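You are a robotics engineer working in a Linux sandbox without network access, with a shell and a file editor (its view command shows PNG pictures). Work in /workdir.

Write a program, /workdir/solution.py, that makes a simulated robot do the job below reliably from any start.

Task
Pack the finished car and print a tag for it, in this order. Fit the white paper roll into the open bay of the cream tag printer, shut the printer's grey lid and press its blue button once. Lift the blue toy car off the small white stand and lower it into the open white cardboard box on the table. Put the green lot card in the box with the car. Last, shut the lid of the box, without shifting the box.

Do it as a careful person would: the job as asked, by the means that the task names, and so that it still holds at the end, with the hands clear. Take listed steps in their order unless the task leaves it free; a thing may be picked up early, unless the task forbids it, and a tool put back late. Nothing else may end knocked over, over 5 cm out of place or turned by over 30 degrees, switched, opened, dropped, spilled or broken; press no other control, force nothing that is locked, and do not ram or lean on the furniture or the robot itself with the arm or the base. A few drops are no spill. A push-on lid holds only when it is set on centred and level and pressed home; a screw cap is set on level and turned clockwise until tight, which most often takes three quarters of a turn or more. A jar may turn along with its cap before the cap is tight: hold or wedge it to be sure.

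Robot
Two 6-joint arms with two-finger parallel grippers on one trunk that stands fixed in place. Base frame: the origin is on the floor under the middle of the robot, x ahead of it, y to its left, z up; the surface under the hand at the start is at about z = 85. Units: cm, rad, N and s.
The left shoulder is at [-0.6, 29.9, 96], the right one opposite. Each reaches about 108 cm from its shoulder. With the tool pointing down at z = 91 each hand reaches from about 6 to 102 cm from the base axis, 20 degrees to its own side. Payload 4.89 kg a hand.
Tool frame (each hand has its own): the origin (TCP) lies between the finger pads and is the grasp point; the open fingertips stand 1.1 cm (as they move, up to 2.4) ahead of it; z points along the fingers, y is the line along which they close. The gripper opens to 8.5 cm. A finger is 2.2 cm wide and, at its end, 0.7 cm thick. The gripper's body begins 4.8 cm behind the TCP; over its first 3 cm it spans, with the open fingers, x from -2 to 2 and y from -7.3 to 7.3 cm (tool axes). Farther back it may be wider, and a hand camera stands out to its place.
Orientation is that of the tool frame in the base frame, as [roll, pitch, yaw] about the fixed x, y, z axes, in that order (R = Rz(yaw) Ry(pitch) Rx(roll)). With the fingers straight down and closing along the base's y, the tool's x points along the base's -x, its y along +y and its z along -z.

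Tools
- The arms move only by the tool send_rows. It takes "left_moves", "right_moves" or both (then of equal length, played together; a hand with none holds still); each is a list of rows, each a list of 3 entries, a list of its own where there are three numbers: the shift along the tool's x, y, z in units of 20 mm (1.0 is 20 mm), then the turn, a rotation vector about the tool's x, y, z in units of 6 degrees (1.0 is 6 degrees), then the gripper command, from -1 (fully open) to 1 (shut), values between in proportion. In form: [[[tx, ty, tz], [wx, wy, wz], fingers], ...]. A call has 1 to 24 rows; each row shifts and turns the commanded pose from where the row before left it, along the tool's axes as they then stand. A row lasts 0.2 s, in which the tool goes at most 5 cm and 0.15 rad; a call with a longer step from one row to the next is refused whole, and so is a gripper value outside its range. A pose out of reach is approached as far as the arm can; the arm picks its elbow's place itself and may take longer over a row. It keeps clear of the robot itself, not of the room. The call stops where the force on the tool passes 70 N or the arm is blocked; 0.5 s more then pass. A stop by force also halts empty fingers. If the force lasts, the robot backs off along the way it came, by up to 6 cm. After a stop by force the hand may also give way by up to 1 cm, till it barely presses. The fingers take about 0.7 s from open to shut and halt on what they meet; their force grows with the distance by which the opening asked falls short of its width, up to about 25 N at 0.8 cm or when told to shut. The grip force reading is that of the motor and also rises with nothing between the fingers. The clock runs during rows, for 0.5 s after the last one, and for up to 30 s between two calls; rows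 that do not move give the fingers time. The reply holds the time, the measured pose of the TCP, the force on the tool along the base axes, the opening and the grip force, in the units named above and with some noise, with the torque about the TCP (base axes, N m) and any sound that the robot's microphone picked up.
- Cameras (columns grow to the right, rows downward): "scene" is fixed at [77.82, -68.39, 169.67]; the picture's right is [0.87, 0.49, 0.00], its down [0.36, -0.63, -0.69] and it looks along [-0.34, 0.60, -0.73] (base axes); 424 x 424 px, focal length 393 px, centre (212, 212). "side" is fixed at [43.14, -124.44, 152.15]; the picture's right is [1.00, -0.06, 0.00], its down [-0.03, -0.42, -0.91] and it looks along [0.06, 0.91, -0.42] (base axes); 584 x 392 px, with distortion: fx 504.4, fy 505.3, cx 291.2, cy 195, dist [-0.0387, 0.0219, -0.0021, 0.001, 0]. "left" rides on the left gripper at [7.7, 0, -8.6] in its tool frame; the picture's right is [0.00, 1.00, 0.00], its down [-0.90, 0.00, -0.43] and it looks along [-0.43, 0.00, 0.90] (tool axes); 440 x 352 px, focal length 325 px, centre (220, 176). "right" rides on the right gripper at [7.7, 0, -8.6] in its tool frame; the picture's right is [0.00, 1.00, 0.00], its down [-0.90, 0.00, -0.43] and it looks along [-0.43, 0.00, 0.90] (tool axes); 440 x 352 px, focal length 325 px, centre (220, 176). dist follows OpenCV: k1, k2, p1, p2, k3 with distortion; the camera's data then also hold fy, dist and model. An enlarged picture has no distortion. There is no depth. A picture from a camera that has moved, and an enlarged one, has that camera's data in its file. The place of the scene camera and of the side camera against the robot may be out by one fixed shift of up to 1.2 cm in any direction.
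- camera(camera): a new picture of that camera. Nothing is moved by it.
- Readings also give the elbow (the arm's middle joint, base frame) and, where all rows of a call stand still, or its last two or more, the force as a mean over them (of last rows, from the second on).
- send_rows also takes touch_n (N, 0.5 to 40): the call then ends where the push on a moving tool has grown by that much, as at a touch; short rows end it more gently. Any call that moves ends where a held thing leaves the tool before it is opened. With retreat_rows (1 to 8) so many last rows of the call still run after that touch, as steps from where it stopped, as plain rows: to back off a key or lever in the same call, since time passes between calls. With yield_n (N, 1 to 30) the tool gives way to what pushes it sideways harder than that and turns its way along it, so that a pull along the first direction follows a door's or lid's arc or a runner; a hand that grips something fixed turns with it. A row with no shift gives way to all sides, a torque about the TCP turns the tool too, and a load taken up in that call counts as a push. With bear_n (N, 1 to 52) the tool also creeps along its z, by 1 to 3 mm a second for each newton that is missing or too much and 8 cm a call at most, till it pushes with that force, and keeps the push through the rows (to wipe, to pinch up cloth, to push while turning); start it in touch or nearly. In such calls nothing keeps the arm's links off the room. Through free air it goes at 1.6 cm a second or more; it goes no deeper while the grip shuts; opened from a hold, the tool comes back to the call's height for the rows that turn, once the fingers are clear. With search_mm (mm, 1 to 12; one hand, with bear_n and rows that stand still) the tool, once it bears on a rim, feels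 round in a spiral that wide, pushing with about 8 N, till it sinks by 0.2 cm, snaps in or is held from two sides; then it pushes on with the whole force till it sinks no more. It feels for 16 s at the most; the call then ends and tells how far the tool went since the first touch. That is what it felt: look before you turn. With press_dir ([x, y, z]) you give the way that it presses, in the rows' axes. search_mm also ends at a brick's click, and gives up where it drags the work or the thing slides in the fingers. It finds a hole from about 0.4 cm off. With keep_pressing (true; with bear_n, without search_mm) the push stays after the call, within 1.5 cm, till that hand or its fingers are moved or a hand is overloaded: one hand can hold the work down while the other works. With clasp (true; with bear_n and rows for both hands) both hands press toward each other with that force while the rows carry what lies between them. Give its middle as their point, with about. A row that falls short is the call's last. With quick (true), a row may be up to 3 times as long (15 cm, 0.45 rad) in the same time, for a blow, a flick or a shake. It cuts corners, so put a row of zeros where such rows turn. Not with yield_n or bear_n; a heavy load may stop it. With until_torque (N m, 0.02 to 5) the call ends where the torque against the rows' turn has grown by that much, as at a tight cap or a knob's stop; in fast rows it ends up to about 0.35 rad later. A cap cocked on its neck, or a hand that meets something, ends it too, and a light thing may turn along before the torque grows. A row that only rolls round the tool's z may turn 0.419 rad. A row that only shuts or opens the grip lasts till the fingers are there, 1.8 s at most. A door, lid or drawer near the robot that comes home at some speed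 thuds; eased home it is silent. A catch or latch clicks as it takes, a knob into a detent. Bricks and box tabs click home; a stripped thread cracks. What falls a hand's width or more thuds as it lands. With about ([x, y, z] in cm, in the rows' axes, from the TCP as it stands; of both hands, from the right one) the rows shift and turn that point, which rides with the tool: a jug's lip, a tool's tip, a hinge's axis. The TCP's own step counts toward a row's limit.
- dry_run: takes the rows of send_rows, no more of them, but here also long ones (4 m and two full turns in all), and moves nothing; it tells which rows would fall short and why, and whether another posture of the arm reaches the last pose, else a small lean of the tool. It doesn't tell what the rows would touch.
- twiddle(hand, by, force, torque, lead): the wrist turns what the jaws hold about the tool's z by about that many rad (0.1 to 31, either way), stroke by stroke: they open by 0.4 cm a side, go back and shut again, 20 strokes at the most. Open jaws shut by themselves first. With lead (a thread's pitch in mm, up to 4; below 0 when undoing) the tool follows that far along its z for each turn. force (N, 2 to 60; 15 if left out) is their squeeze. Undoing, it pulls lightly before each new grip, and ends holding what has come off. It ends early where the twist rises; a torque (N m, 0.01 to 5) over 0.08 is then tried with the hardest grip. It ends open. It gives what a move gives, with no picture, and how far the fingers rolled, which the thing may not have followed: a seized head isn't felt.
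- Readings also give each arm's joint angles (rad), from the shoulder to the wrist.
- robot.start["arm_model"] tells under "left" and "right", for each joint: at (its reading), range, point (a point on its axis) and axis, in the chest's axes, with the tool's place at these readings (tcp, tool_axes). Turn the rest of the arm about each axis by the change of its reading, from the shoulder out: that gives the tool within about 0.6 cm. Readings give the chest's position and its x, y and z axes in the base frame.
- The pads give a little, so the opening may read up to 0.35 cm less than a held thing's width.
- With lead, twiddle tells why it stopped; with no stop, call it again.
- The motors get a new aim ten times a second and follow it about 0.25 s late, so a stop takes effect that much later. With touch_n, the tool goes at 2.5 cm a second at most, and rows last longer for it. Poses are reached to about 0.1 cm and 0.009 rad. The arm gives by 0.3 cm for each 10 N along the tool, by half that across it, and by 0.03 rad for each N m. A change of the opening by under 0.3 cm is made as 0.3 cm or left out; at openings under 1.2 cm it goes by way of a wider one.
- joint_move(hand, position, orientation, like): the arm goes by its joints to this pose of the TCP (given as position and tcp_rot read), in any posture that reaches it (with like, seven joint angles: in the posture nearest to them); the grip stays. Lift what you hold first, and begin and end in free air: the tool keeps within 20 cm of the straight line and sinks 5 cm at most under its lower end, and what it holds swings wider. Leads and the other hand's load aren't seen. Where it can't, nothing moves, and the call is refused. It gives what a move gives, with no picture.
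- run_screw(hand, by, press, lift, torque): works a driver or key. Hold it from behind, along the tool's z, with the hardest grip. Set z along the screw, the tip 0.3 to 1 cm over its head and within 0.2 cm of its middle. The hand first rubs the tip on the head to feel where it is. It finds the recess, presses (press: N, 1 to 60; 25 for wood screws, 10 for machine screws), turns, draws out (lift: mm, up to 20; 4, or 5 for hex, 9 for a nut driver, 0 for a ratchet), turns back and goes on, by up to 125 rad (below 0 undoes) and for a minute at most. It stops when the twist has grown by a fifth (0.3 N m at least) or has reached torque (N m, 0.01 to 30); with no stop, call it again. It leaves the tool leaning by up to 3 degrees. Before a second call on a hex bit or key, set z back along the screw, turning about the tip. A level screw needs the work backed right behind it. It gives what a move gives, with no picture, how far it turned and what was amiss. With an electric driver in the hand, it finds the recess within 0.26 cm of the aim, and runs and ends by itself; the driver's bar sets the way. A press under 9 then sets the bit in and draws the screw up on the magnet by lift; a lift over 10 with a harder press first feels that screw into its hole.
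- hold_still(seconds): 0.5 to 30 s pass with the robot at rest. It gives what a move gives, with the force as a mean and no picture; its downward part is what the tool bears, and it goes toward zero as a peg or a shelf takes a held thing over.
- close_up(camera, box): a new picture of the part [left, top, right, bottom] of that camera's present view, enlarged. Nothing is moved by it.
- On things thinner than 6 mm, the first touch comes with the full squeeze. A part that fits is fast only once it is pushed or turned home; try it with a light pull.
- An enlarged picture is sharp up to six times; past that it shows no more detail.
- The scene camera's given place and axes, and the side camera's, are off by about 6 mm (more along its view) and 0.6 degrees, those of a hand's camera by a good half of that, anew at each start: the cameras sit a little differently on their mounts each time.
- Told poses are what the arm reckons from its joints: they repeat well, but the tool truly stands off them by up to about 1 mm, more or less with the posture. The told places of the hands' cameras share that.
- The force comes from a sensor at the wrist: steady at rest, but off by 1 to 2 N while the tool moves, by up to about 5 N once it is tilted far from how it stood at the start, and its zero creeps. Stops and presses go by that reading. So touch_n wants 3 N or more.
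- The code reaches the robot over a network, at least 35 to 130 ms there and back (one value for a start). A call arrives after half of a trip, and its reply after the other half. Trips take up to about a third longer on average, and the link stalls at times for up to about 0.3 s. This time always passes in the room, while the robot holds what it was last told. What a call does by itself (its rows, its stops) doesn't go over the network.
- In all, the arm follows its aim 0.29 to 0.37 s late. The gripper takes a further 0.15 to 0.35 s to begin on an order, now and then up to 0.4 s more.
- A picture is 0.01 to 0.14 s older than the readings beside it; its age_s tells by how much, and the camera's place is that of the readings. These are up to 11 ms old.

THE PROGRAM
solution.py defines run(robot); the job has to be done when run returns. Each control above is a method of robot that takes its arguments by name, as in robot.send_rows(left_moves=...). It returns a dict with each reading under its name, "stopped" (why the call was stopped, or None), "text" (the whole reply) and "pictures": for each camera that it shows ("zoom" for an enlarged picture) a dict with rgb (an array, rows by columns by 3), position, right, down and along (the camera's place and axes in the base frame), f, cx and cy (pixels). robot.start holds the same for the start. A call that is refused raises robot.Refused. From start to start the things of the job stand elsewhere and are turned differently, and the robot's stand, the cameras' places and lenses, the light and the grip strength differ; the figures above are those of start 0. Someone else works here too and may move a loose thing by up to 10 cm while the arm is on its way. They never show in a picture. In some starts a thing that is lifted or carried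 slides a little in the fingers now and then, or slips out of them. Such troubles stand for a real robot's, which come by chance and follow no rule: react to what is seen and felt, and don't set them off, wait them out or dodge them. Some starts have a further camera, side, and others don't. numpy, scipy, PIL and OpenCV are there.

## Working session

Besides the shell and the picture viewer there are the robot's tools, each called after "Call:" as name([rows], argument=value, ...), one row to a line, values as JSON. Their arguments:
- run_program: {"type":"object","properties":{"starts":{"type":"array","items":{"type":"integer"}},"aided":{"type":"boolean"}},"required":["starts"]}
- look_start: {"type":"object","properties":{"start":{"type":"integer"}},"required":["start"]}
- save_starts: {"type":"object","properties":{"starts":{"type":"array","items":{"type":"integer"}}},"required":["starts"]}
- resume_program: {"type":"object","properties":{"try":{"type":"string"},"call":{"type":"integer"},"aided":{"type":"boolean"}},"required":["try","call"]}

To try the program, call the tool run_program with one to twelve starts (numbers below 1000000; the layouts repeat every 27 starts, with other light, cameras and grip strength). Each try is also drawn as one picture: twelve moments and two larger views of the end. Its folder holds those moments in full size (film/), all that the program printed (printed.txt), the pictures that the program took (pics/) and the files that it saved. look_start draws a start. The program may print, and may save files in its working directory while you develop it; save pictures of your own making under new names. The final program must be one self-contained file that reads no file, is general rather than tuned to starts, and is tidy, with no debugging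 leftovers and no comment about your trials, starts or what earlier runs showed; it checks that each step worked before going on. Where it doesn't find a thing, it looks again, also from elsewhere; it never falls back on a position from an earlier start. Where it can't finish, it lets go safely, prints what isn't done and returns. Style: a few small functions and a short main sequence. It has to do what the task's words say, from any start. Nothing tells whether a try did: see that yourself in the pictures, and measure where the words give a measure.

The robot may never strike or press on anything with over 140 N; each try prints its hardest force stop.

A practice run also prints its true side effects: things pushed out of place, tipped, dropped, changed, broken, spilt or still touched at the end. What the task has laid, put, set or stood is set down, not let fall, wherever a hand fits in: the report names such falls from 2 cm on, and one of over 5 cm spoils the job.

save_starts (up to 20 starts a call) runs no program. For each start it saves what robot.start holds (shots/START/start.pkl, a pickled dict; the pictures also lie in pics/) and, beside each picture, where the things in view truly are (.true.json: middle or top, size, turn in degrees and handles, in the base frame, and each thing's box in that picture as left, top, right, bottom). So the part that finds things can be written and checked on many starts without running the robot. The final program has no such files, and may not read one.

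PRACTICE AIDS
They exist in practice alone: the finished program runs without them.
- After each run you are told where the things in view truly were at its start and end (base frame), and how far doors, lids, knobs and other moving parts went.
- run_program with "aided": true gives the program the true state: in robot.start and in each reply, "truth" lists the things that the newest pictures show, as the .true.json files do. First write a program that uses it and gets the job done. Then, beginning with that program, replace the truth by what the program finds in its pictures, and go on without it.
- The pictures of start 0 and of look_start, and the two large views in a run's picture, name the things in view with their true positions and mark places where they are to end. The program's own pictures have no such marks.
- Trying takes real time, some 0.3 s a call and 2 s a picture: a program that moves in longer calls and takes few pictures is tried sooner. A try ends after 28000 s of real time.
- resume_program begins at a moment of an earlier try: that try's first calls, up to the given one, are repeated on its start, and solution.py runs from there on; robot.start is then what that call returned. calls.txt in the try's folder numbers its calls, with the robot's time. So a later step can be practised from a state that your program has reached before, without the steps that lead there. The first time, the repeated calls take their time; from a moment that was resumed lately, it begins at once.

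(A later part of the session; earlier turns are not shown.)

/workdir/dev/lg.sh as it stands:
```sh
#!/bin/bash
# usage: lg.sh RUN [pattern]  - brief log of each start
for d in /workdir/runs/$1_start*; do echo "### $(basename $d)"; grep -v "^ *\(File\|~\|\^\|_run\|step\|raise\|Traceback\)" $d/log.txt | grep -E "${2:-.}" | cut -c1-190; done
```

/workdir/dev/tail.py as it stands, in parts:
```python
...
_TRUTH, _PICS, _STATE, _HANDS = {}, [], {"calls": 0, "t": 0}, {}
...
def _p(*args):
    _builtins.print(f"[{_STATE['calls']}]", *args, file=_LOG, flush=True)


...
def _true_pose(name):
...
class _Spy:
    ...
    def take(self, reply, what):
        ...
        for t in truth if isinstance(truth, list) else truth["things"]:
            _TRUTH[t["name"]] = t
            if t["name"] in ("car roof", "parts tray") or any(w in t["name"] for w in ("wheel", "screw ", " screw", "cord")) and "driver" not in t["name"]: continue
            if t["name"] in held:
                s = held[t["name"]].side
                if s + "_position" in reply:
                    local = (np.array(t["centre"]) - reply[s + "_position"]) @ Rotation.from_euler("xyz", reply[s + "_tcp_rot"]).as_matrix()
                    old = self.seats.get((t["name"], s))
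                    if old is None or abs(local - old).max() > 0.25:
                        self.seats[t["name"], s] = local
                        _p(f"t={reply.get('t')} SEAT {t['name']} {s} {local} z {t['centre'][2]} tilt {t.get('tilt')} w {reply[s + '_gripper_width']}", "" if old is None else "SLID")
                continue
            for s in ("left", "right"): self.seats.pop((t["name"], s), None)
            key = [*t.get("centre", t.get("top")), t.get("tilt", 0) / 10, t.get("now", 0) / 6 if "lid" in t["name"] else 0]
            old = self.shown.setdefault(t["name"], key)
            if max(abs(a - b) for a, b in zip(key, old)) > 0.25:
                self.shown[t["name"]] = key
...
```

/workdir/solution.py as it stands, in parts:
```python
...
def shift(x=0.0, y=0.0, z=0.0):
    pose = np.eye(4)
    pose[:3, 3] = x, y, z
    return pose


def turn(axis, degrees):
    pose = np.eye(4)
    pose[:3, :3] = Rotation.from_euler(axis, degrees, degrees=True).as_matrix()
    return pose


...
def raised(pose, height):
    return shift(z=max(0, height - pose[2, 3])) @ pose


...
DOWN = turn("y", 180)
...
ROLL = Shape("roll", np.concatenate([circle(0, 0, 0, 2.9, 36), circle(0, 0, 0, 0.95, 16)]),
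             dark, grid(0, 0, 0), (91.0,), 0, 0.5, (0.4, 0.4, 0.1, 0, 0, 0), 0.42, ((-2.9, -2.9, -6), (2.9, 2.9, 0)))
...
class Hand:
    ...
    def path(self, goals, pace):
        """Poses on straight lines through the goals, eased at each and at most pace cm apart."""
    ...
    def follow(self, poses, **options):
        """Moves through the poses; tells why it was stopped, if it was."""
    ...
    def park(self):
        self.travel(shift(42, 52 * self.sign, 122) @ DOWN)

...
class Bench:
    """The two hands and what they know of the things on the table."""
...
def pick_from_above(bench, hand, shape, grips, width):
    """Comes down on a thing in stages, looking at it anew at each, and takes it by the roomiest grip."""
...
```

Call:
run_program(starts=[8,5,9,12,13,14], aided=true)

```text
start 8: the program ran to its end; ended at 254 s after 167 calls; force stops 0; side effects: none; picture: runs/017_start8/film.png
truly, at the start (base frame, cm): tag roll middle [38.3, -10.6, 88.0], turned -14.0 degrees; printer lid middle [89.1, -25.5, 98.4], turned to 80.0 degrees (shut 0.0, open 105.0); print button middle [77.5, -28.9, 93.5], slid to -0.0 (shut 0.0, open 0.3); toy car middle [58.7, 34.2, 91.5], turned -35.0 degrees; toy box middle [34.4, 14.5, 89.3], turned -89.0 degrees; lot card middle [38.9, -37.0, 91.7], turned -90.0 degrees; box lid middle [41.0, 14.6, 99.8], turned to 100.0 degrees (shut 0.0, open 150.0); direction switch middle [61.5, -11.5, 103.9], slid to -0.5 (shut -0.5, open 0.5); cordless screwdriver middle [63.5, -11.5, 97.5], turned -90.0 degrees; bonnet screw middle [56.8, 31.5, 92.3], turned -35.0 degrees; car roof middle [59.7, 35.6, 94.1], turned -35.0 degrees; front right wheel middle [52.9, 32.3, 89.7], turned to 0.0 degrees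 (shut 0.0, open 360.0); roof screw middle [60.1, 36.2, 94.2], turned -35.0 degrees; front left wheel middle [58.9, 28.1, 89.7], turned to 0.0 degrees (shut 0.0, open 360.0); tape measure middle [39.0, -37.0, 88.3], turned -90.0 degrees; car roof middle [56.0, 16.4, 85.3], turned -80.0 degrees
truly, at the end (base frame, cm): tag roll middle [76.6, -6.7, 88.2], turned 40.0 degrees; printer lid middle [89.1, -25.5, 98.4], turned to 80.0 degrees (shut 0.0, open 105.0); toy car middle [58.7, 34.2, 91.5], turned -35.0 degrees; toy box middle [34.4, 14.5, 89.3], turned -89.0 degrees; lot card middle [38.9, -37.0, 91.7], turned -90.0 degrees; box lid middle [41.0, 14.6, 99.8], turned to 100.0 degrees (shut 0.0, open 150.0); roof screw middle [60.1, 36.2, 94.2], turned -35.0 degrees; car roof middle [59.7, 35.6, 94.1], turned -35.0 degrees; tape measure middle [39.0, -37.0, 88.3], turned -90.0 degrees; bench scale tare button middle [54.9, -54.0, 86.9], slid to -0.0 (shut 0.0, open 0.2); bonnet screw middle [56.8, 31.5, 92.3], turned -35.0 degrees; bench scale middle [63.5, -48.5, 85.9], turned -90.0 degrees; rear left wheel middle [64.6, 36.3, 89.7], turned to 0.0 degrees (shut 0.0, open 360.0); front left wheel middle [58.9, 28.1, 89.7], turned to 0.0 degrees (shut 0.0, open 360.0)
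truly, parts that move: printer lid turns from 0 (shut) to 105 (open) degrees: 80 at the start, 80 to 80 on the way, 80 at the end; print button slides from 0 (shut) to 3 (open) mm: -0 at the start, -0 to -0 on the way, -0 at the end; box lid turns from 0 (shut) to 150 (open) degrees: 100 at the start, 100 to 100 on the way, 100 at the end; direction switch slides from -5 (shut) to 5 (open) mm: -5 at the start, -5 to -5 on the way, -5 at the end; front right wheel turns from 0 (shut) to 360 (open) degrees: 0 at the start, 0 to 0 on the way, 0 at the end; front left wheel turns from 0 (shut) to 360 (open) degrees: 0 at the start, 0 to 0 on the way, 0 at the end; rear left wheel turns from 0 (shut) to 360 (open) degrees: 0 at the start, 0 to 0 on the way, 0 at the end; bench scale tare button slides from 0 (shut) to 2 (open) mm: -0 at the start, -0 to -0 on the way, -0 at the end
38 Trouble: the roll slipped out of the fingers
62 Trouble: the roll is no longer in sight
97 Trouble: the left hand has no way to get there
130 Trouble: the left hand has no way to get there
163 Trouble: the left hand has no way to get there
167 Not done: fit the roll into the printer; shut the printer's lid; print the tag; lower the car into the box; pu

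start 5: the program ran to its end; ended at 343 s after 163 calls; force stops 0; side effects: none; picture: runs/017_start5/film.png
truly, at the start (base frame, cm): tag roll middle [49.1, -25.5, 88.0], turned -140.0 degrees; printer roll bay top [89.4, -25.5, 86.4], turned -90.0 degrees; printer lid middle [94.1, -25.5, 98.4], turned to 80.0 degrees (shut 0.0, open 105.0); print button middle [82.5, -28.9, 93.5], slid to -0.0 (shut 0.0, open 0.3); toy car middle [63.7, 34.2, 91.5], turned -35.0 degrees; toy box middle [46.9, -5.5, 89.3], turned -87.0 degrees; lot card middle [43.9, -37.0, 91.7], turned -90.0 degrees; box lid middle [53.5, -5.2, 99.8], turned to 100.0 degrees (shut 0.0, open 150.0); direction switch middle [66.5, -11.5, 103.9], slid to -0.5 (shut -0.5, open 0.5); tape measure middle [44.0, -37.0, 88.3], turned -90.0 degrees; cordless screwdriver middle [68.5, -11.5, 97.5], turned -90.0 degrees; spare wheel middle [60.7, -25.3, 86.0], turned -47.0 degrees; parts tray middle [62.5, -24.5, 86.8], turned -88.0 degrees; spare wheel middle [64.1, -27.2, 86.0], turned -71.0 degrees; spare wheel middle [60.8, -21.5, 86.0], turned -82.0 degrees; spare wheel middle [64.3, -23.1, 86.0], turned -58.0 degrees
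truly, at the end (base frame, cm): tag roll middle [89.0, -25.5, 89.2], turned 180.0 degrees; printer lid middle [90.1, -25.5, 93.9], turned to -0.0 degrees (shut 0.0, open 105.0); print button middle [82.5, -28.9, 93.5], slid to -0.0 (shut 0.0, open 0.3); toy car middle [46.4, -5.7, 88.9], turned -177.0 degrees; toy box middle [46.8, -5.5, 89.3], turned -87.0 degrees; lot card middle [50.7, -5.4, 88.9], turned 93.0 degrees; box lid middle [46.2, -5.5, 93.6], turned to -0.0 degrees (shut 0.0, open 150.0); tape measure middle [44.0, -37.0, 88.3], turned -90.0 degrees; bench scale tare button middle [59.9, -54.0, 86.9], slid to -0.0 (shut 0.0, open 0.2); bench scale middle [68.5, -48.5, 85.9], turned -90.0 degrees
truly, parts that move: printer lid turns from 0 (shut) to 105 (open) degrees: 80 at the start, -0 to 80 on the way, -0 at the end; print button slides from 0 (shut) to 3 (open) mm: -0 at the start, -0 to 2.5 on the way, -0 at the end; box lid turns from 0 (shut) to 150 (open) degrees: 100 at the start, -0 to 100.3 on the way, -0 at the end; direction switch slides from -5 (shut) to 5 (open) mm: -5 at the start, -5 to -5 on the way, -5 at the end; bench scale tare button slides from 0 (shut) to 2 (open) mm: -0 at the start, -0 to -0 on the way, -0 at the end; lamp switch turns from -12 (shut) to 12 (open) degrees: -12 at the start, -12 to -12 on the way, -12 at the end; stop button slides from 0 (shut) to 3 (open) mm: -0 at the start, -0 to -0 on the way, -0 at the end; start button slides from 0 (shut) to 3 (open) mm: -0 at the start, -0 to -0 on the way, -0 at the end
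163 All done.

start 9: the program ran to its end; ended at 338 s after 164 calls; force stops 0; side effects: none; picture: runs/017_start9/film.png
truly, at the start (base frame, cm): tag roll middle [49.7, -21.3, 88.0], turned 158.0 degrees; printer lid middle [94.1, -20.5, 98.4], turned to 80.0 degrees (shut 0.0, open 105.0); print button middle [82.5, -23.9, 93.5], slid to -0.0 (shut 0.0, open 0.3); toy car middle [63.7, 39.2, 91.5], turned -35.0 degrees; toy box middle [46.2, -1.7, 89.3], turned -89.0 degrees; lot card middle [43.9, -32.0, 91.7], turned -90.0 degrees; box lid middle [52.8, -1.6, 99.8], turned to 100.0 degrees (shut 0.0, open 150.0); direction switch middle [66.5, -6.5, 103.9], slid to -0.5 (shut -0.5, open 0.5); tape measure middle [44.0, -32.0, 88.3], turned -90.0 degrees; cordless screwdriver middle [68.5, -6.5, 97.5], turned -90.0 degrees; spare wheel middle [60.7, -20.3, 86.0], turned -47.0 degrees; parts tray middle [62.5, -19.5, 86.8], turned -88.0 degrees; spare wheel middle [64.1, -22.2, 86.0], turned -71.0 degrees; spare wheel middle [60.8, -16.5, 86.0], turned -82.0 degrees; spare wheel middle [64.3, -18.1, 86.0], turned -58.0 degrees; parts tray middle [58.2, -5.0, 86.2], turned -92.0 degrees
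truly, at the end (base frame, cm): tag roll middle [89.3, -20.5, 89.2], turned 178.0 degrees; printer lid middle [90.1, -20.5, 93.9], turned to -0.0 degrees (shut 0.0, open 105.0); print button middle [82.5, -23.9, 93.5], slid to -0.0 (shut 0.0, open 0.3); toy car middle [45.4, -1.8, 88.9], turned -179.0 degrees; toy box middle [45.8, -1.7, 89.3], turned -89.0 degrees; lot card middle [49.6, -1.7, 89.0], turned 91.0 degrees; box lid middle [45.2, -1.7, 93.6], turned to -0.0 degrees (shut 0.0, open 150.0); tape measure middle [44.0, -32.0, 88.3], turned -90.0 degrees; bench scale tare button middle [59.9, -49.0, 86.9], slid to -0.0 (shut 0.0, open 0.2)
truly, parts that move: printer lid turns from 0 (shut) to 105 (open) degrees: 80 at the start, -0 to 80 on the way, -0 at the end; print button slides from 0 (shut) to 3 (open) mm: -0 at the start, -0 to 2.4 on the way, -0 at the end; box lid turns from 0 (shut) to 150 (open) degrees: 100 at the start, -0 to 100.5 on the way, -0 at the end; direction switch slides from -5 (shut) to 5 (open) mm: -5 at the start, -5 to -5 on the way, -5 at the end; bench scale tare button slides from 0 (shut) to 2 (open) mm: -0 at the start, -0 to -0 on the way, -0 at the end; front left wheel turns from 0 (shut) to 360 (open) degrees: 0 at the start, 0 to 5.7 on the way, 5 at the end; front right wheel turns from 0 (shut) to 360 (open) degrees: 0 at the start, -0.6 to 0.1 on the way, -0.6 at the end; rear right wheel turns from 0 (shut) to 360 (open) degrees: 0 at the start, -0.6 to 0.1 on the way, -0.6 at the end
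164 All done.

start 12: the program ran to its end; ended at 356 s after 164 calls; force stops 0; side effects: none; picture: runs/017_start12/film.png
truly, at the start (base frame, cm): tag roll middle [46.4, -25.5, 88.0], turned -102.0 degrees; printer lid middle [94.1, -30.5, 98.4], turned to 80.0 degrees (shut 0.0, open 105.0); print button middle [82.5, -33.9, 93.5], slid to -0.0 (shut 0.0, open 0.3); toy car middle [63.7, 29.2, 91.5], turned -35.0 degrees; toy box middle [43.0, 2.2, 89.3], turned -65.0 degrees; lot card middle [44.0, -42.0, 91.7], turned -90.0 degrees; box lid middle [49.0, 5.0, 99.8], turned to 100.0 degrees (shut 0.0, open 150.0); direction switch middle [66.6, -16.5, 103.9], slid to -0.5 (shut -0.5, open 0.5); tape measure middle [44.0, -42.0, 88.3], turned -90.0 degrees; cordless screwdriver middle [68.5, -16.5, 97.5], turned -90.0 degrees; bonnet screw middle [61.8, 26.5, 92.3], turned -35.0 degrees; car roof middle [61.0, 11.5, 85.3], turned -80.0 degrees; start button middle [66.9, 1.5, 88.7], slid to -0.0 (shut 0.0, open 0.3); front right wheel middle [57.9, 27.3, 89.7], turned to 0.0 degrees (shut 0.0, open 360.0); spare wheel middle [60.7, -30.3, 86.0], turned -47.0 degrees; stop button middle [66.9, -4.5, 88.7], slid to -0.0 (shut 0.0, open 0.3)
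truly, at the end (base frame, cm): tag roll middle [89.1, -30.6, 89.3], turned 1.0 degrees; printer lid middle [90.1, -30.5, 93.9], turned to -0.0 degrees (shut 0.0, open 105.0); print button middle [82.5, -33.9, 93.5], slid to -0.0 (shut 0.0, open 0.3); toy car middle [42.9, 1.8, 88.9], turned -156.0 degrees; toy box middle [43.0, 2.2, 89.3], turned -65.0 degrees; lot card middle [46.6, 3.8, 89.0], turned 114.0 degrees; box lid middle [42.5, 2.0, 93.6], turned to -0.0 degrees (shut 0.0, open 150.0); tape measure middle [44.0, -42.0, 88.3], turned -90.0 degrees; bench scale tare button middle [59.9, -59.0, 86.9], slid to -0.0 (shut 0.0, open 0.2); bench scale middle [68.5, -53.5, 85.9], turned -90.0 degrees
truly, parts that move: printer lid turns from 0 (shut) to 105 (open) degrees: 80 at the start, -0 to 80 on the way, -0 at the end; print button slides from 0 (shut) to 3 (open) mm: -0 at the start, -0 to 2.3 on the way, -0 at the end; box lid turns from 0 (shut) to 150 (open) degrees: 100 at the start, -0 to 100.5 on the way, -0 at the end; direction switch slides from -5 (shut) to 5 (open) mm: -5 at the start, -5 to -5 on the way, -5 at the end; start button slides from 0 (shut) to 3 (open) mm: -0 at the start, -0 to -0 on the way, -0 at the end; front right wheel turns from 0 (shut) to 360 (open) degrees: 0 at the start, -0.1 to 0 on the way, -0.1 at the end; stop button slides from 0 (shut) to 3 (open) mm: -0 at the start, -0 to -0 on the way, -0 at the end; rear right wheel turns from 0 (shut) to 360 (open) degrees: 0 at the start, -0.3 to 0 on the way, -0.3 at the end
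164 All done.

start 13: the program ran to its end; ended at 493 s after 243 calls; force stops 0; side effects: none; picture: runs/017_start13/film.png
truly, at the start (base frame, cm): tag roll middle [44.2, -6.0, 88.0], turned 7.0 degrees; printer lid middle [89.1, -30.5, 98.4], turned to 80.0 degrees (shut 0.0, open 105.0); print button middle [77.5, -33.9, 93.5], slid to -0.0 (shut 0.0, open 0.3); toy car middle [58.7, 29.2, 91.5], turned -35.0 degrees; toy box middle [38.5, 21.0, 89.3], turned 127.0 degrees; lot card middle [39.0, -42.0, 91.7], turned -90.0 degrees; box lid middle [33.2, 17.1, 99.8], turned to 100.0 degrees (shut 0.0, open 150.0); direction switch middle [61.6, -16.5, 103.9], slid to -0.5 (shut -0.5, open 0.5); cordless screwdriver middle [63.5, -16.5, 97.5], turned -90.0 degrees; bonnet screw middle [56.8, 26.5, 92.3], turned -35.0 degrees; car roof middle [56.0, 11.5, 85.3], turned -80.0 degrees; front right wheel middle [52.9, 27.3, 89.7], turned to 0.0 degrees (shut 0.0, open 360.0); start button middle [61.9, 1.5, 88.7], slid to -0.0 (shut 0.0, open 0.3); car roof middle [59.7, 30.6, 94.1], turned -35.0 degrees; roof screw middle [60.1, 31.2, 94.2], turned -35.0 degrees; stop button middle [61.9, -4.5, 88.7], slid to -0.0 (shut 0.0, open 0.3)
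truly, at the end (base frame, cm): tag roll middle [84.3, -30.6, 89.3], turned 0.0 degrees; printer lid middle [85.1, -30.5, 93.9], turned to -0.0 degrees (shut 0.0, open 105.0); print button middle [77.5, -33.9, 93.5], slid to -0.0 (shut 0.0, open 0.3); toy car middle [38.8, 21.4, 88.9], turned -143.0 degrees; toy box middle [38.6, 21.1, 89.3], turned 127.0 degrees; lot card middle [38.5, -41.8, 91.7], turned -90.0 degrees; box lid middle [33.3, 17.1, 99.8], turned to 100.4 degrees (shut 0.0, open 150.0); tape measure middle [39.0, -42.0, 88.3], turned -90.0 degrees; bench scale tare button middle [54.9, -59.0, 86.9], slid to -0.0 (shut 0.0, open 0.2); bench scale middle [63.5, -53.5, 85.9], turned -90.0 degrees; front right wheel middle [38.8, 27.5, 87.1], turned to -2.4 degrees (shut 0.0, open 360.0); car roof middle [39.8, 20.0, 91.5], turned -143.0 degrees; spare wheel middle [55.7, -30.3, 86.0], turned -47.0 degrees; spare wheel middle [59.1, -32.2, 86.0], turned -71.0 degrees; roof screw middle [40.2, 19.4, 91.6], turned -143.0 degrees
truly, parts that move: printer lid turns from 0 (shut) to 105 (open) degrees: 80 at the start, -0 to 80 on the way, -0 at the end; print button slides from 0 (shut) to 3 (open) mm: -0 at the start, -0 to 3 on the way, -0 at the end; box lid turns from 0 (shut) to 150 (open) degrees: 100 at the start, 100 to 100.4 on the way, 100.4 at the end; direction switch slides from -5 (shut) to 5 (open) mm: -5 at the start, -5 to -5 on the way, -5 at the end; front right wheel turns from 0 (shut) to 360 (open) degrees: 0 at the start, -2.4 to 0 on the way, -2.4 at the end; start button slides from 0 (shut) to 3 (open) mm: -0 at the start, -0 to -0 on the way, -0 at the end; stop button slides from 0 (shut) to 3 (open) mm: -0 at the start, -0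 to -0 on the way, -0 at the end; rear right wheel turns from 0 (shut) to 360 (open) degrees: 0 at the start, -10.2 to 0 on the way, -10.2 at the end
131 Trouble: the right hand has no way to get there
158 Trouble: the right hand has no way to get there
182 Trouble: the right hand has no way to get there
206 Trouble: the right hand has no way to get there
230 Trouble: the right hand has no way to get there
243 Not done: put the card in the box; shut the box

start 14: the program ran to its end; ended at 512 s after 241 calls; force stops 0; side effects: none; picture: runs/017_start14/film.png
truly, at the start (base frame, cm): tag roll middle [43.4, -4.2, 88.0], turned 14.0 degrees; printer roll bay top [84.4, -20.5, 86.4], turned -90.0 degrees; printer lid middle [89.1, -20.5, 98.4], turned to 80.0 degrees (shut 0.0, open 105.0); print button middle [77.5, -23.9, 93.5], slid to -0.0 (shut 0.0, open 0.3); toy car middle [58.7, 39.2, 91.5], turned -35.0 degrees; toy box middle [36.5, 18.6, 89.3], turned -94.0 degrees; lot card middle [39.0, -32.0, 91.7], turned -90.0 degrees; box lid middle [43.1, 18.2, 99.8], turned to 100.0 degrees (shut 0.0, open 150.0); direction switch middle [61.6, -6.5, 103.9], slid to -0.5 (shut -0.5, open 0.5); cordless screwdriver middle [63.5, -6.5, 97.5], turned -90.0 degrees; tape measure middle [39.0, -32.0, 88.3], turned -90.0 degrees; spare wheel middle [55.7, -20.3, 86.0], turned -47.0 degrees; spare wheel middle [59.1, -22.2, 86.0], turned -71.0 degrees; start button middle [61.9, 11.5, 88.7], slid to -0.0 (shut 0.0, open 0.3); parts tray middle [57.5, -19.5, 86.8], turned -88.0 degrees; spare wheel middle [55.8, -16.5, 86.0], turned -82.0 degrees
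truly, at the end (base frame, cm): tag roll middle [84.0, -20.6, 89.3], turned 0.0 degrees; printer lid middle [85.1, -20.5, 93.9], turned to -0.0 degrees (shut 0.0, open 105.0); print button middle [77.5, -23.9, 93.5], slid to -0.0 (shut 0.0, open 0.3); toy car middle [36.2, 18.6, 88.9], turned 175.0 degrees; toy box middle [36.4, 18.6, 89.3], turned -94.0 degrees; lot card middle [38.8, -31.8, 91.7], turned -89.0 degrees; box lid middle [43.0, 18.1, 99.8], turned to 100.2 degrees (shut 0.0, open 150.0); bench scale tare button middle [54.9, -49.0, 86.9], slid to -0.0 (shut 0.0, open 0.2); tape measure middle [39.0, -32.0, 88.3], turned -90.0 degrees; bench scale middle [63.5, -43.5, 85.9], turned -90.0 degrees
truly, parts that move: printer lid turns from 0 (shut) to 105 (open) degrees: 80 at the start, -0 to 80 on the way, -0 at the end; print button slides from 0 (shut) to 3 (open) mm: -0 at the start, -0 to 2.5 on the way, -0 at the end; box lid turns from 0 (shut) to 150 (open) degrees: 100 at the start, 100 to 100.2 on the way, 100.2 at the end; direction switch slides from -5 (shut) to 5 (open) mm: -5 at the start, -5 to -5 on the way, -5 at the end; start button slides from 0 (shut) to 3 (open) mm: -0 at the start, -0 to -0 on the way, -0 at the end; rear right wheel turns from 0 (shut) to 360 (open) degrees: 0 at the start, 0 to 0 on the way, 0 at the end; front right wheel turns from 0 (shut) to 360 (open) degrees: 0 at the start, 0 to 0 on the way, 0 at the end; rear left wheel turns from 0 (shut) to 360 (open) degrees: 0 at the start, -0.1 to 0.1 on the way, 0.1 at the end
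129 Trouble: the right hand has no way to get there
156 Trouble: the right hand has no way to get there
180 Trouble: the right hand has no way to get there
204 Trouble: the right hand has no way to get there
228 Trouble: the right hand has no way to get there
241 Not done: put the card in the box; shut the box
```

```bash
cd /workdir && head -42 runs/017_start8/log.txt | cut -c1-200; dev/lg.sh 017 "SLID|reseat|BOXMEAN2" ; for s in 13 14; do grep DRY runs/017_start$s/log.txt | head -5 | cut -c1-300; done
```

```text
[2] == load_roll t 0.0 cpu 0.6
[16] find roll q 0.65 at [ 38.36 -10.44  91.45] 0 err [0.06 0.16 0.45] 0.0
[16] find printer q 0.75 at [ 77.2  -28.64  94.12] -0 err [-0.3   0.26  0.22] -0.0
[16] find car q 0.71 at [59.88 35.3  94.46] 54 err [-0.29 -0.34  0.26] -1.1
[16] find card q 0.74 at [ 38.92 -36.59  92.04] 90 err [-0.41  0.02  0.34] -0.2
[16] find box q 0.49 at [39.9  14.79 93.7 ] -89 err [-0.2 -0.1 -0. ] -0.1
[16] find screwdriver q 0.41 at [ 63.78 -11.16 105.  ] 0 err [0.28 0.34 0.  ] 0.0
[16] room 13 of 13 7.96
[20] check (other 0.84) roll q 0.84 at [ 38.47 -10.59  90.62] 0 err [ 0.17  0.01 -0.38] 0.0
[22] check (other 0.71) roll q 0.71 at [ 38.39 -10.57  90.74] 0 err [ 0.09  0.03 -0.26] 0.0
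[24] room 36 of 36 5.86
[26] t=45.0 SEAT tag roll left [ 0.18 -0.    2.26] z 113.3 tilt 39 w 5.8 
[30] reseat roll q 0.46 by [ 0.2  -0.   -0.38] pivot -0.8 middle err [ 0.06  0.09 -0.14] tilt 45 true 45
[34] t=61.4 SEAT tag roll right [-0.08 -0.06  4.04] z 98.2 tilt 45 w 6.01 
[38] t=75.9 SEAT tag roll right [10.94 17.41 28.12] z 88.2 tilt 4 w 0.0 SLID
[38] t=75.9 send_rows stopped=stopped in row 21 (right hand): the held thing left the tool ['heard: thud'] w=8.53,0.0
[38] PRINT Trouble: the roll slipped out of the fingers
[39] t=80.3 TRUTH tag roll [76.6, -6.7, 88.2] by 38.5 yaw 40.0 tilt 4 now None
[44] check (other 0.78) printer q 0.78 at [ 77.39 -28.83  93.94] 0 err [-0.11  0.07  0.04] 0.1
[44] share pale 0.0
[58] find roll q 0.33 at [ 84.52 -46.63  92.15] 0 err [  7.92 -39.93   0.95] 0.0
[58] find printer q 0.74 at [ 77.06 -28.7   94.28] 0 err [-0.44  0.2   0.38] 0.1
[58] find car q 0.83 at [59.75 35.36 95.06] 55 err [-0.32 -0.19  0.86] 0.0
[58] find card q 0.71 at [ 38.88 -36.77  91.79] 89 err [-0.23 -0.02  0.09] -0.5
[58] find box q 0.49 at [39.89 14.22 93.7 ] -89 err [ 0.38 -0.12 -0.  ] -0.5
[58] find screwdriver q 0.33 at [ 63.63 -10.66 105.  ] 0 err [0.13 0.84 0.  ] 0.0
[58] room 13 of 13 7.44
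[62] lost roll 0.02377381233068613 0.3646867825434758
[62] PRINT Trouble: the roll is no longer in sight
[70] check (other 0.78) printer q 0.78 at [ 77.4  -28.83  93.93] 0 err [-0.1   0.07  0.03] 0.2
[70] share pale 0.0
[84] find roll q 0.69 at [76.32 -6.45 91.24] 0 err [-0.28  0.25  0.04] 0.0
[84] find printer q 0.67 at [ 77.39 -28.56  93.72] -0 err [-0.11  0.34 -0.18] -0.0
[84] find car q 0.67 at [59.79 35.33 94.08] 55 err [-0.32 -0.25 -0.12] -0.1
[84] find card q 0.80 at [ 38.92 -36.81  91.5 ] 90 err [-0.19  0.02 -0.2 ] 0.0
[84] find box q 0.70 at [40.22 14.61 93.7 ] -89 err [-0.01  0.22 -0.  ] -0.2
[84] find screwdriver q 0.50 at [ 63.9  -11.25 105.  ] 0 err [0.4  0.25 0.  ] 0.0
[84] room 13 of 13 3.11
[85] DRY left hand would fall short: row 15, 16, 17 (row 15: joint 3 at its end (1 is at the shoulder); short by 2.6 cm and 0.052 rad; another posture of the arm reaches the last pose)
[86] DRY left hand would fall short: row 16, 17, 18, 19 (row 16: joint 3 at its end (1 is at the shoulder); short by 0.9 cm and 0.017 rad; another posture of the arm reaches the last pose)
[87] DRY left hand would fall short: row 9, 10, 11 (row 9: joint 3 at its end (1 is at the shoulder); short by 1.2 cm and 0.017 rad; another posture of the arm reaches the last pose)
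[88] DRY left hand would fall short: row 12, 13, 14 (row 12: joint 3 at its end (1 is at the shoulder); short by 2.2 cm and 0.035 rad; another posture of the arm reaches the last pose)
### 017_start12
[30] reseat roll q 0.50 by [ 0.02 -0.    0.12] pivot -0.2 middle err [-0.17  0.06  0.07] tilt 45 true 45
[73] BOXMEAN2 lid 100.0 true 100.0 box q 0.00 at [48.19  4.56 93.7 ] -65 err [ 0.06  0.1  -0.  ] 0.1
[89] reseat car q 0.40 by [ 0.03 -0.   -0.1 ] pivot 2.4 middle err [ 0.34 -0.04 -0.45] tilt 10 true 10
[112] BOXMEAN2 lid 100.0 true 100.2 box q 0.00 at [48.22  4.56 93.7 ] -65 err [ 0.07  0.13 -0.  ] 0.1
[133] reseat card q 0.71 by [ 0.17 -0.    0.41] pivot -0.6 middle err [0.06 0.06 0.02] tilt 70 true 70
### 017_start13
[29] reseat roll q 0.53 by [-0.08  0.    0.02] pivot -0.1 middle err [-0.2   0.    0.11] tilt 45 true 45
[72] BOXMEAN2 lid 100.0 true 100.0 box q 0.00 at [33.98 17.69 93.7 ] 127 err [ 0.07  0.   -0.  ] -0.4
[89] reseat car q 0.46 by [-0.38 -0.    0.43] pivot -2.0 middle err [-0.23  0.04  0.27] tilt 10 true 10
[113] BOXMEAN2 lid 100.0 true 100.4 box q 0.00 at [34.06 17.7  93.7 ] 127 err [ 0.02  0.07 -0.  ] -0.4
[153] BOXMEAN2 lid 100.0 true 100.4 box q 0.00 at [34.06 17.7  93.7 ] 127 err [ 0.02  0.08 -0.  ] -0.4
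[177] BOXMEAN2 lid 100.0 true 100.4 box q 0.00 at [34.04 17.71 93.7 ] 127 err [ 0.03  0.08 -0.  ] -0.3
[201] BOXMEAN2 lid 100.0 true 100.4 box q 0.00 at [34.03 17.69 93.7 ] 127 err [ 0.03  0.1  -0.  ] -0.3
[225] BOXMEAN2 lid 100.0 true 100.4 box q 0.00 at [34.03 17.72 93.7 ] 127 err [ 0.05  0.09 -0.  ] -0.3
### 017_start14
[29] reseat roll q 0.57 by [ 0.01 -0.    0.09] pivot -0.4 middle err [-0.01  0.02  0.01] tilt 45 true 45
[72] BOXMEAN2 lid 100.0 true 100.0 box q 0.00 at [42.12 18.17 93.7 ] -94 err [ 0.03  0.03 -0.  ] 0.4
[88] reseat car q 0.44 by [0.01 0.   0.06] pivot 0.1 middle err [-0.04 -0.02 -0.16] tilt 10 true 10
[111] BOXMEAN2 lid 100.0 true 100.2 box q 0.00 at [42.05 18.19 93.7 ] -94 err [ 0.02  0.06 -0.  ] 0.3
[151] BOXMEAN2 lid 100.0 true 100.2 box q 0.00 at [42.04 18.17 93.7 ] -94 err [ 0.04  0.05 -0.  ] 0.4
[175] BOXMEAN2 lid 100.0 true 100.2 box q 0.00 at [42.04 18.19 93.7 ] -94 err [ 0.02  0.06 -0.  ] 0.4
[199] BOXMEAN2 lid 100.0 true 100.2 box q 0.00 at [42.04 18.16 93.7 ] -94 err [ 0.04  0.06 -0.  ] 0.4
[223] BOXMEAN2 lid 100.0 true 100.2 box q 0.00 at [42.05 18.18 93.7 ] -94 err [ 0.03  0.06 -0.  ] 0.3
### 017_start5
[30] reseat roll q 0.47 by [ 0.01 -0.   -0.1 ] pivot 0.5 middle err [0.09 0.05 0.04] tilt 46 true 45
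[73] BOXMEAN2 lid 100.0 true 100.0 box q 0.00 at [52.51 -5.35 93.7 ] -87 err [ 0.14  0.01 -0.  ] -0.0
[89] reseat car q 0.40 by [-0.32  0.    0.06] pivot 1.5 middle err [ 0.12  0.03 -0.2 ] tilt 10 true 10
[112] BOXMEAN2 lid 100.0 true 100.3 box q 0.00 at [52.46 -5.36 93.7 ] -87 err [ 0.16  0.06 -0.  ] -0.1
[133] reseat card q 0.73 by [ 0.15 -0.    0.82] pivot 1.3 middle err [0.12 0.03 0.5 ] tilt 70 true 69
### 017_start8
[30] reseat roll q 0.46 by [ 0.2  -0.   -0.38] pivot -0.8 middle err [ 0.06  0.09 -0.14] tilt 45 true 45
[38] t=75.9 SEAT tag roll right [10.94 17.41 28.12] z 88.2 tilt 4 w 0.0 SLID
### 017_start9
[30] reseat roll q 0.53 by [ 0.08 -0.   -0.13] pivot -0.4 middle err [-0.07  0.05 -0.05] tilt 44 true 45
[73] BOXMEAN2 lid 100.0 true 100.0 box q 0.00 at [51.69 -1.73 93.7 ] -89 err [ 0.13 -0.11 -0.  ] -0.1
[89] reseat car q 0.49 by [-0.07 -0.   -0.06] pivot 0.7 middle err [-0.08 -0.07  0.01] tilt 10 true 10
[112] BOXMEAN2 lid 100.0 true 100.4 box q 0.00 at [51.61 -1.75 93.7 ] -89 err [ 0.15  0.01 -0.  ] -0.1
[134] reseat card q 0.78 by [ 0.02  0.   -0.01] pivot -0.8 middle err [ 0.07  0.06 -0.  ] tilt 70 true 70
[130] DRY right hand would fall short: row 15, 16, 17, 18, 19, 21 (row 15: joint 3 at its end (1 is at the shoulder); short by 1.1 cm and 0.052 rad; no clear posture reaches the last pose from here; it does with the tool turned by [0.314, -0.419, 0.0] rad about the base axes)
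[131] DRY right hand would fall short: row 9, 10, 11, 14 (row 9: joint 3 at its end (1 is at the shoulder); short by 4.1 cm and 0.07 rad; no clear posture reaches the last pose from here; it does with the tool turned by [0.489, -0.105, -0.157] rad about the base axes)
[157] DRY right hand would fall short: row 13, 14, 15, 18 (row 13: joint 3 at its end (1 is at the shoulder); short by 3.9 cm and 0.122 rad; no clear posture reaches the last pose from here; it does with the tool turned by [0.314, -0.419, 0.0] rad about the base axes)
[158] DRY right hand would fall short: row 13, 14, 15, 16, 22 (row 13: joint 3 at its end (1 is at the shoulder); short by 2.0 cm and 0.035 rad; no clear posture reaches the last pose from here; it does with the tool turned by [0.489, -0.105, -0.157] rad about the base axes)
[181] DRY right hand would fall short: row 13, 14, 15, 18 (row 13: joint 3 at its end (1 is at the shoulder); short by 3.7 cm and 0.105 rad; no clear posture reaches the last pose from here; it does with the tool turned by [0.314, -0.419, 0.0] rad about the base axes)
[128] DRY right hand would fall short: row 16, 17, 18, 19, 20 (row 16: the arm would meet the other arm; short by 0.5 cm and 0.035 rad; no clear posture reaches the last pose from here; it does with the tool turned by [0.175, 0.175, 0.07] rad about the base axes)
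[129] DRY right hand would fall short: row 9, 10, 11, 12, 13 (row 9: the arm would meet the other arm; short by 1.4 cm and 0.035 rad; no clear posture reaches the last pose from here; it does with the tool turned by [0.175, 0.175, 0.07] rad about the base axes)
[155] DRY right hand would fall short: row 10, 11, 12, 13, 14 (row 10: the arm would meet the other arm; short by 1.8 cm and 0.035 rad; no clear posture reaches the last pose from here; it does with the tool turned by [0.175, 0.175, 0.07] rad about the base axes)
[156] DRY right hand would fall short: row 11, 12, 13, 14, 15 (row 11: the arm would meet the other arm; short by 2.0 cm and 0.052 rad; no clear posture reaches the last pose from here; it does with the tool turned by [0.175, 0.175, 0.07] rad about the base axes)
[179] DRY right hand would fall short: row 10, 11, 12, 13, 14 (row 10: the arm would meet the other arm; short by 1.9 cm and 0.035 rad; no clear posture reaches the last pose from here; it does with the tool turned by [0.175, 0.175, 0.07] rad about the base axes)
```

```bash
cd /workdir && cat > dev/exp_carry.py <<'E'


def _run(robot):
    bench = Bench(robot); _HANDS.update(left=bench.left, right=bench.right)
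    left = bench.left
    bench.right.park()
    t = _TRUTH["tag roll"]; bench.places["roll"] = shift(*t["centre"]) @ shift(z=3); bench.places["box"] = _true_pose("box")
    pick_from_above(bench, left, ROLL, [turn("z", yaw) @ DOWN @ shift(z=1.8) for yaw in sorted(range(-90, 100, 15), key=lambda yaw: abs(yaw - 45))], 5.7)
    base = left.pose
    def slow(goal):
        P = left.path([goal], 3.0)
        for k in range(0, len(P), 3): left.follow(P[k:k + 3])
    slow(raised(base, 116)); base = left.pose
    _p("lifted", _STATE["t"])
    for k in range(3):
        for _ in range(8): left.follow([left.pose] * 3)
        _p("rested", _STATE["t"])
        slow(shift(y=30) @ base); slow(base)
        _p("carried", _STATE["t"])
E
sed -i 's/abs(local - old).max() > 0.25/abs(local - old).max() > 0.2/' dev/tail.py
cat src/*.py dev/tail.py dev/exp_carry.py > solution.py
```

```text
(no output)
```

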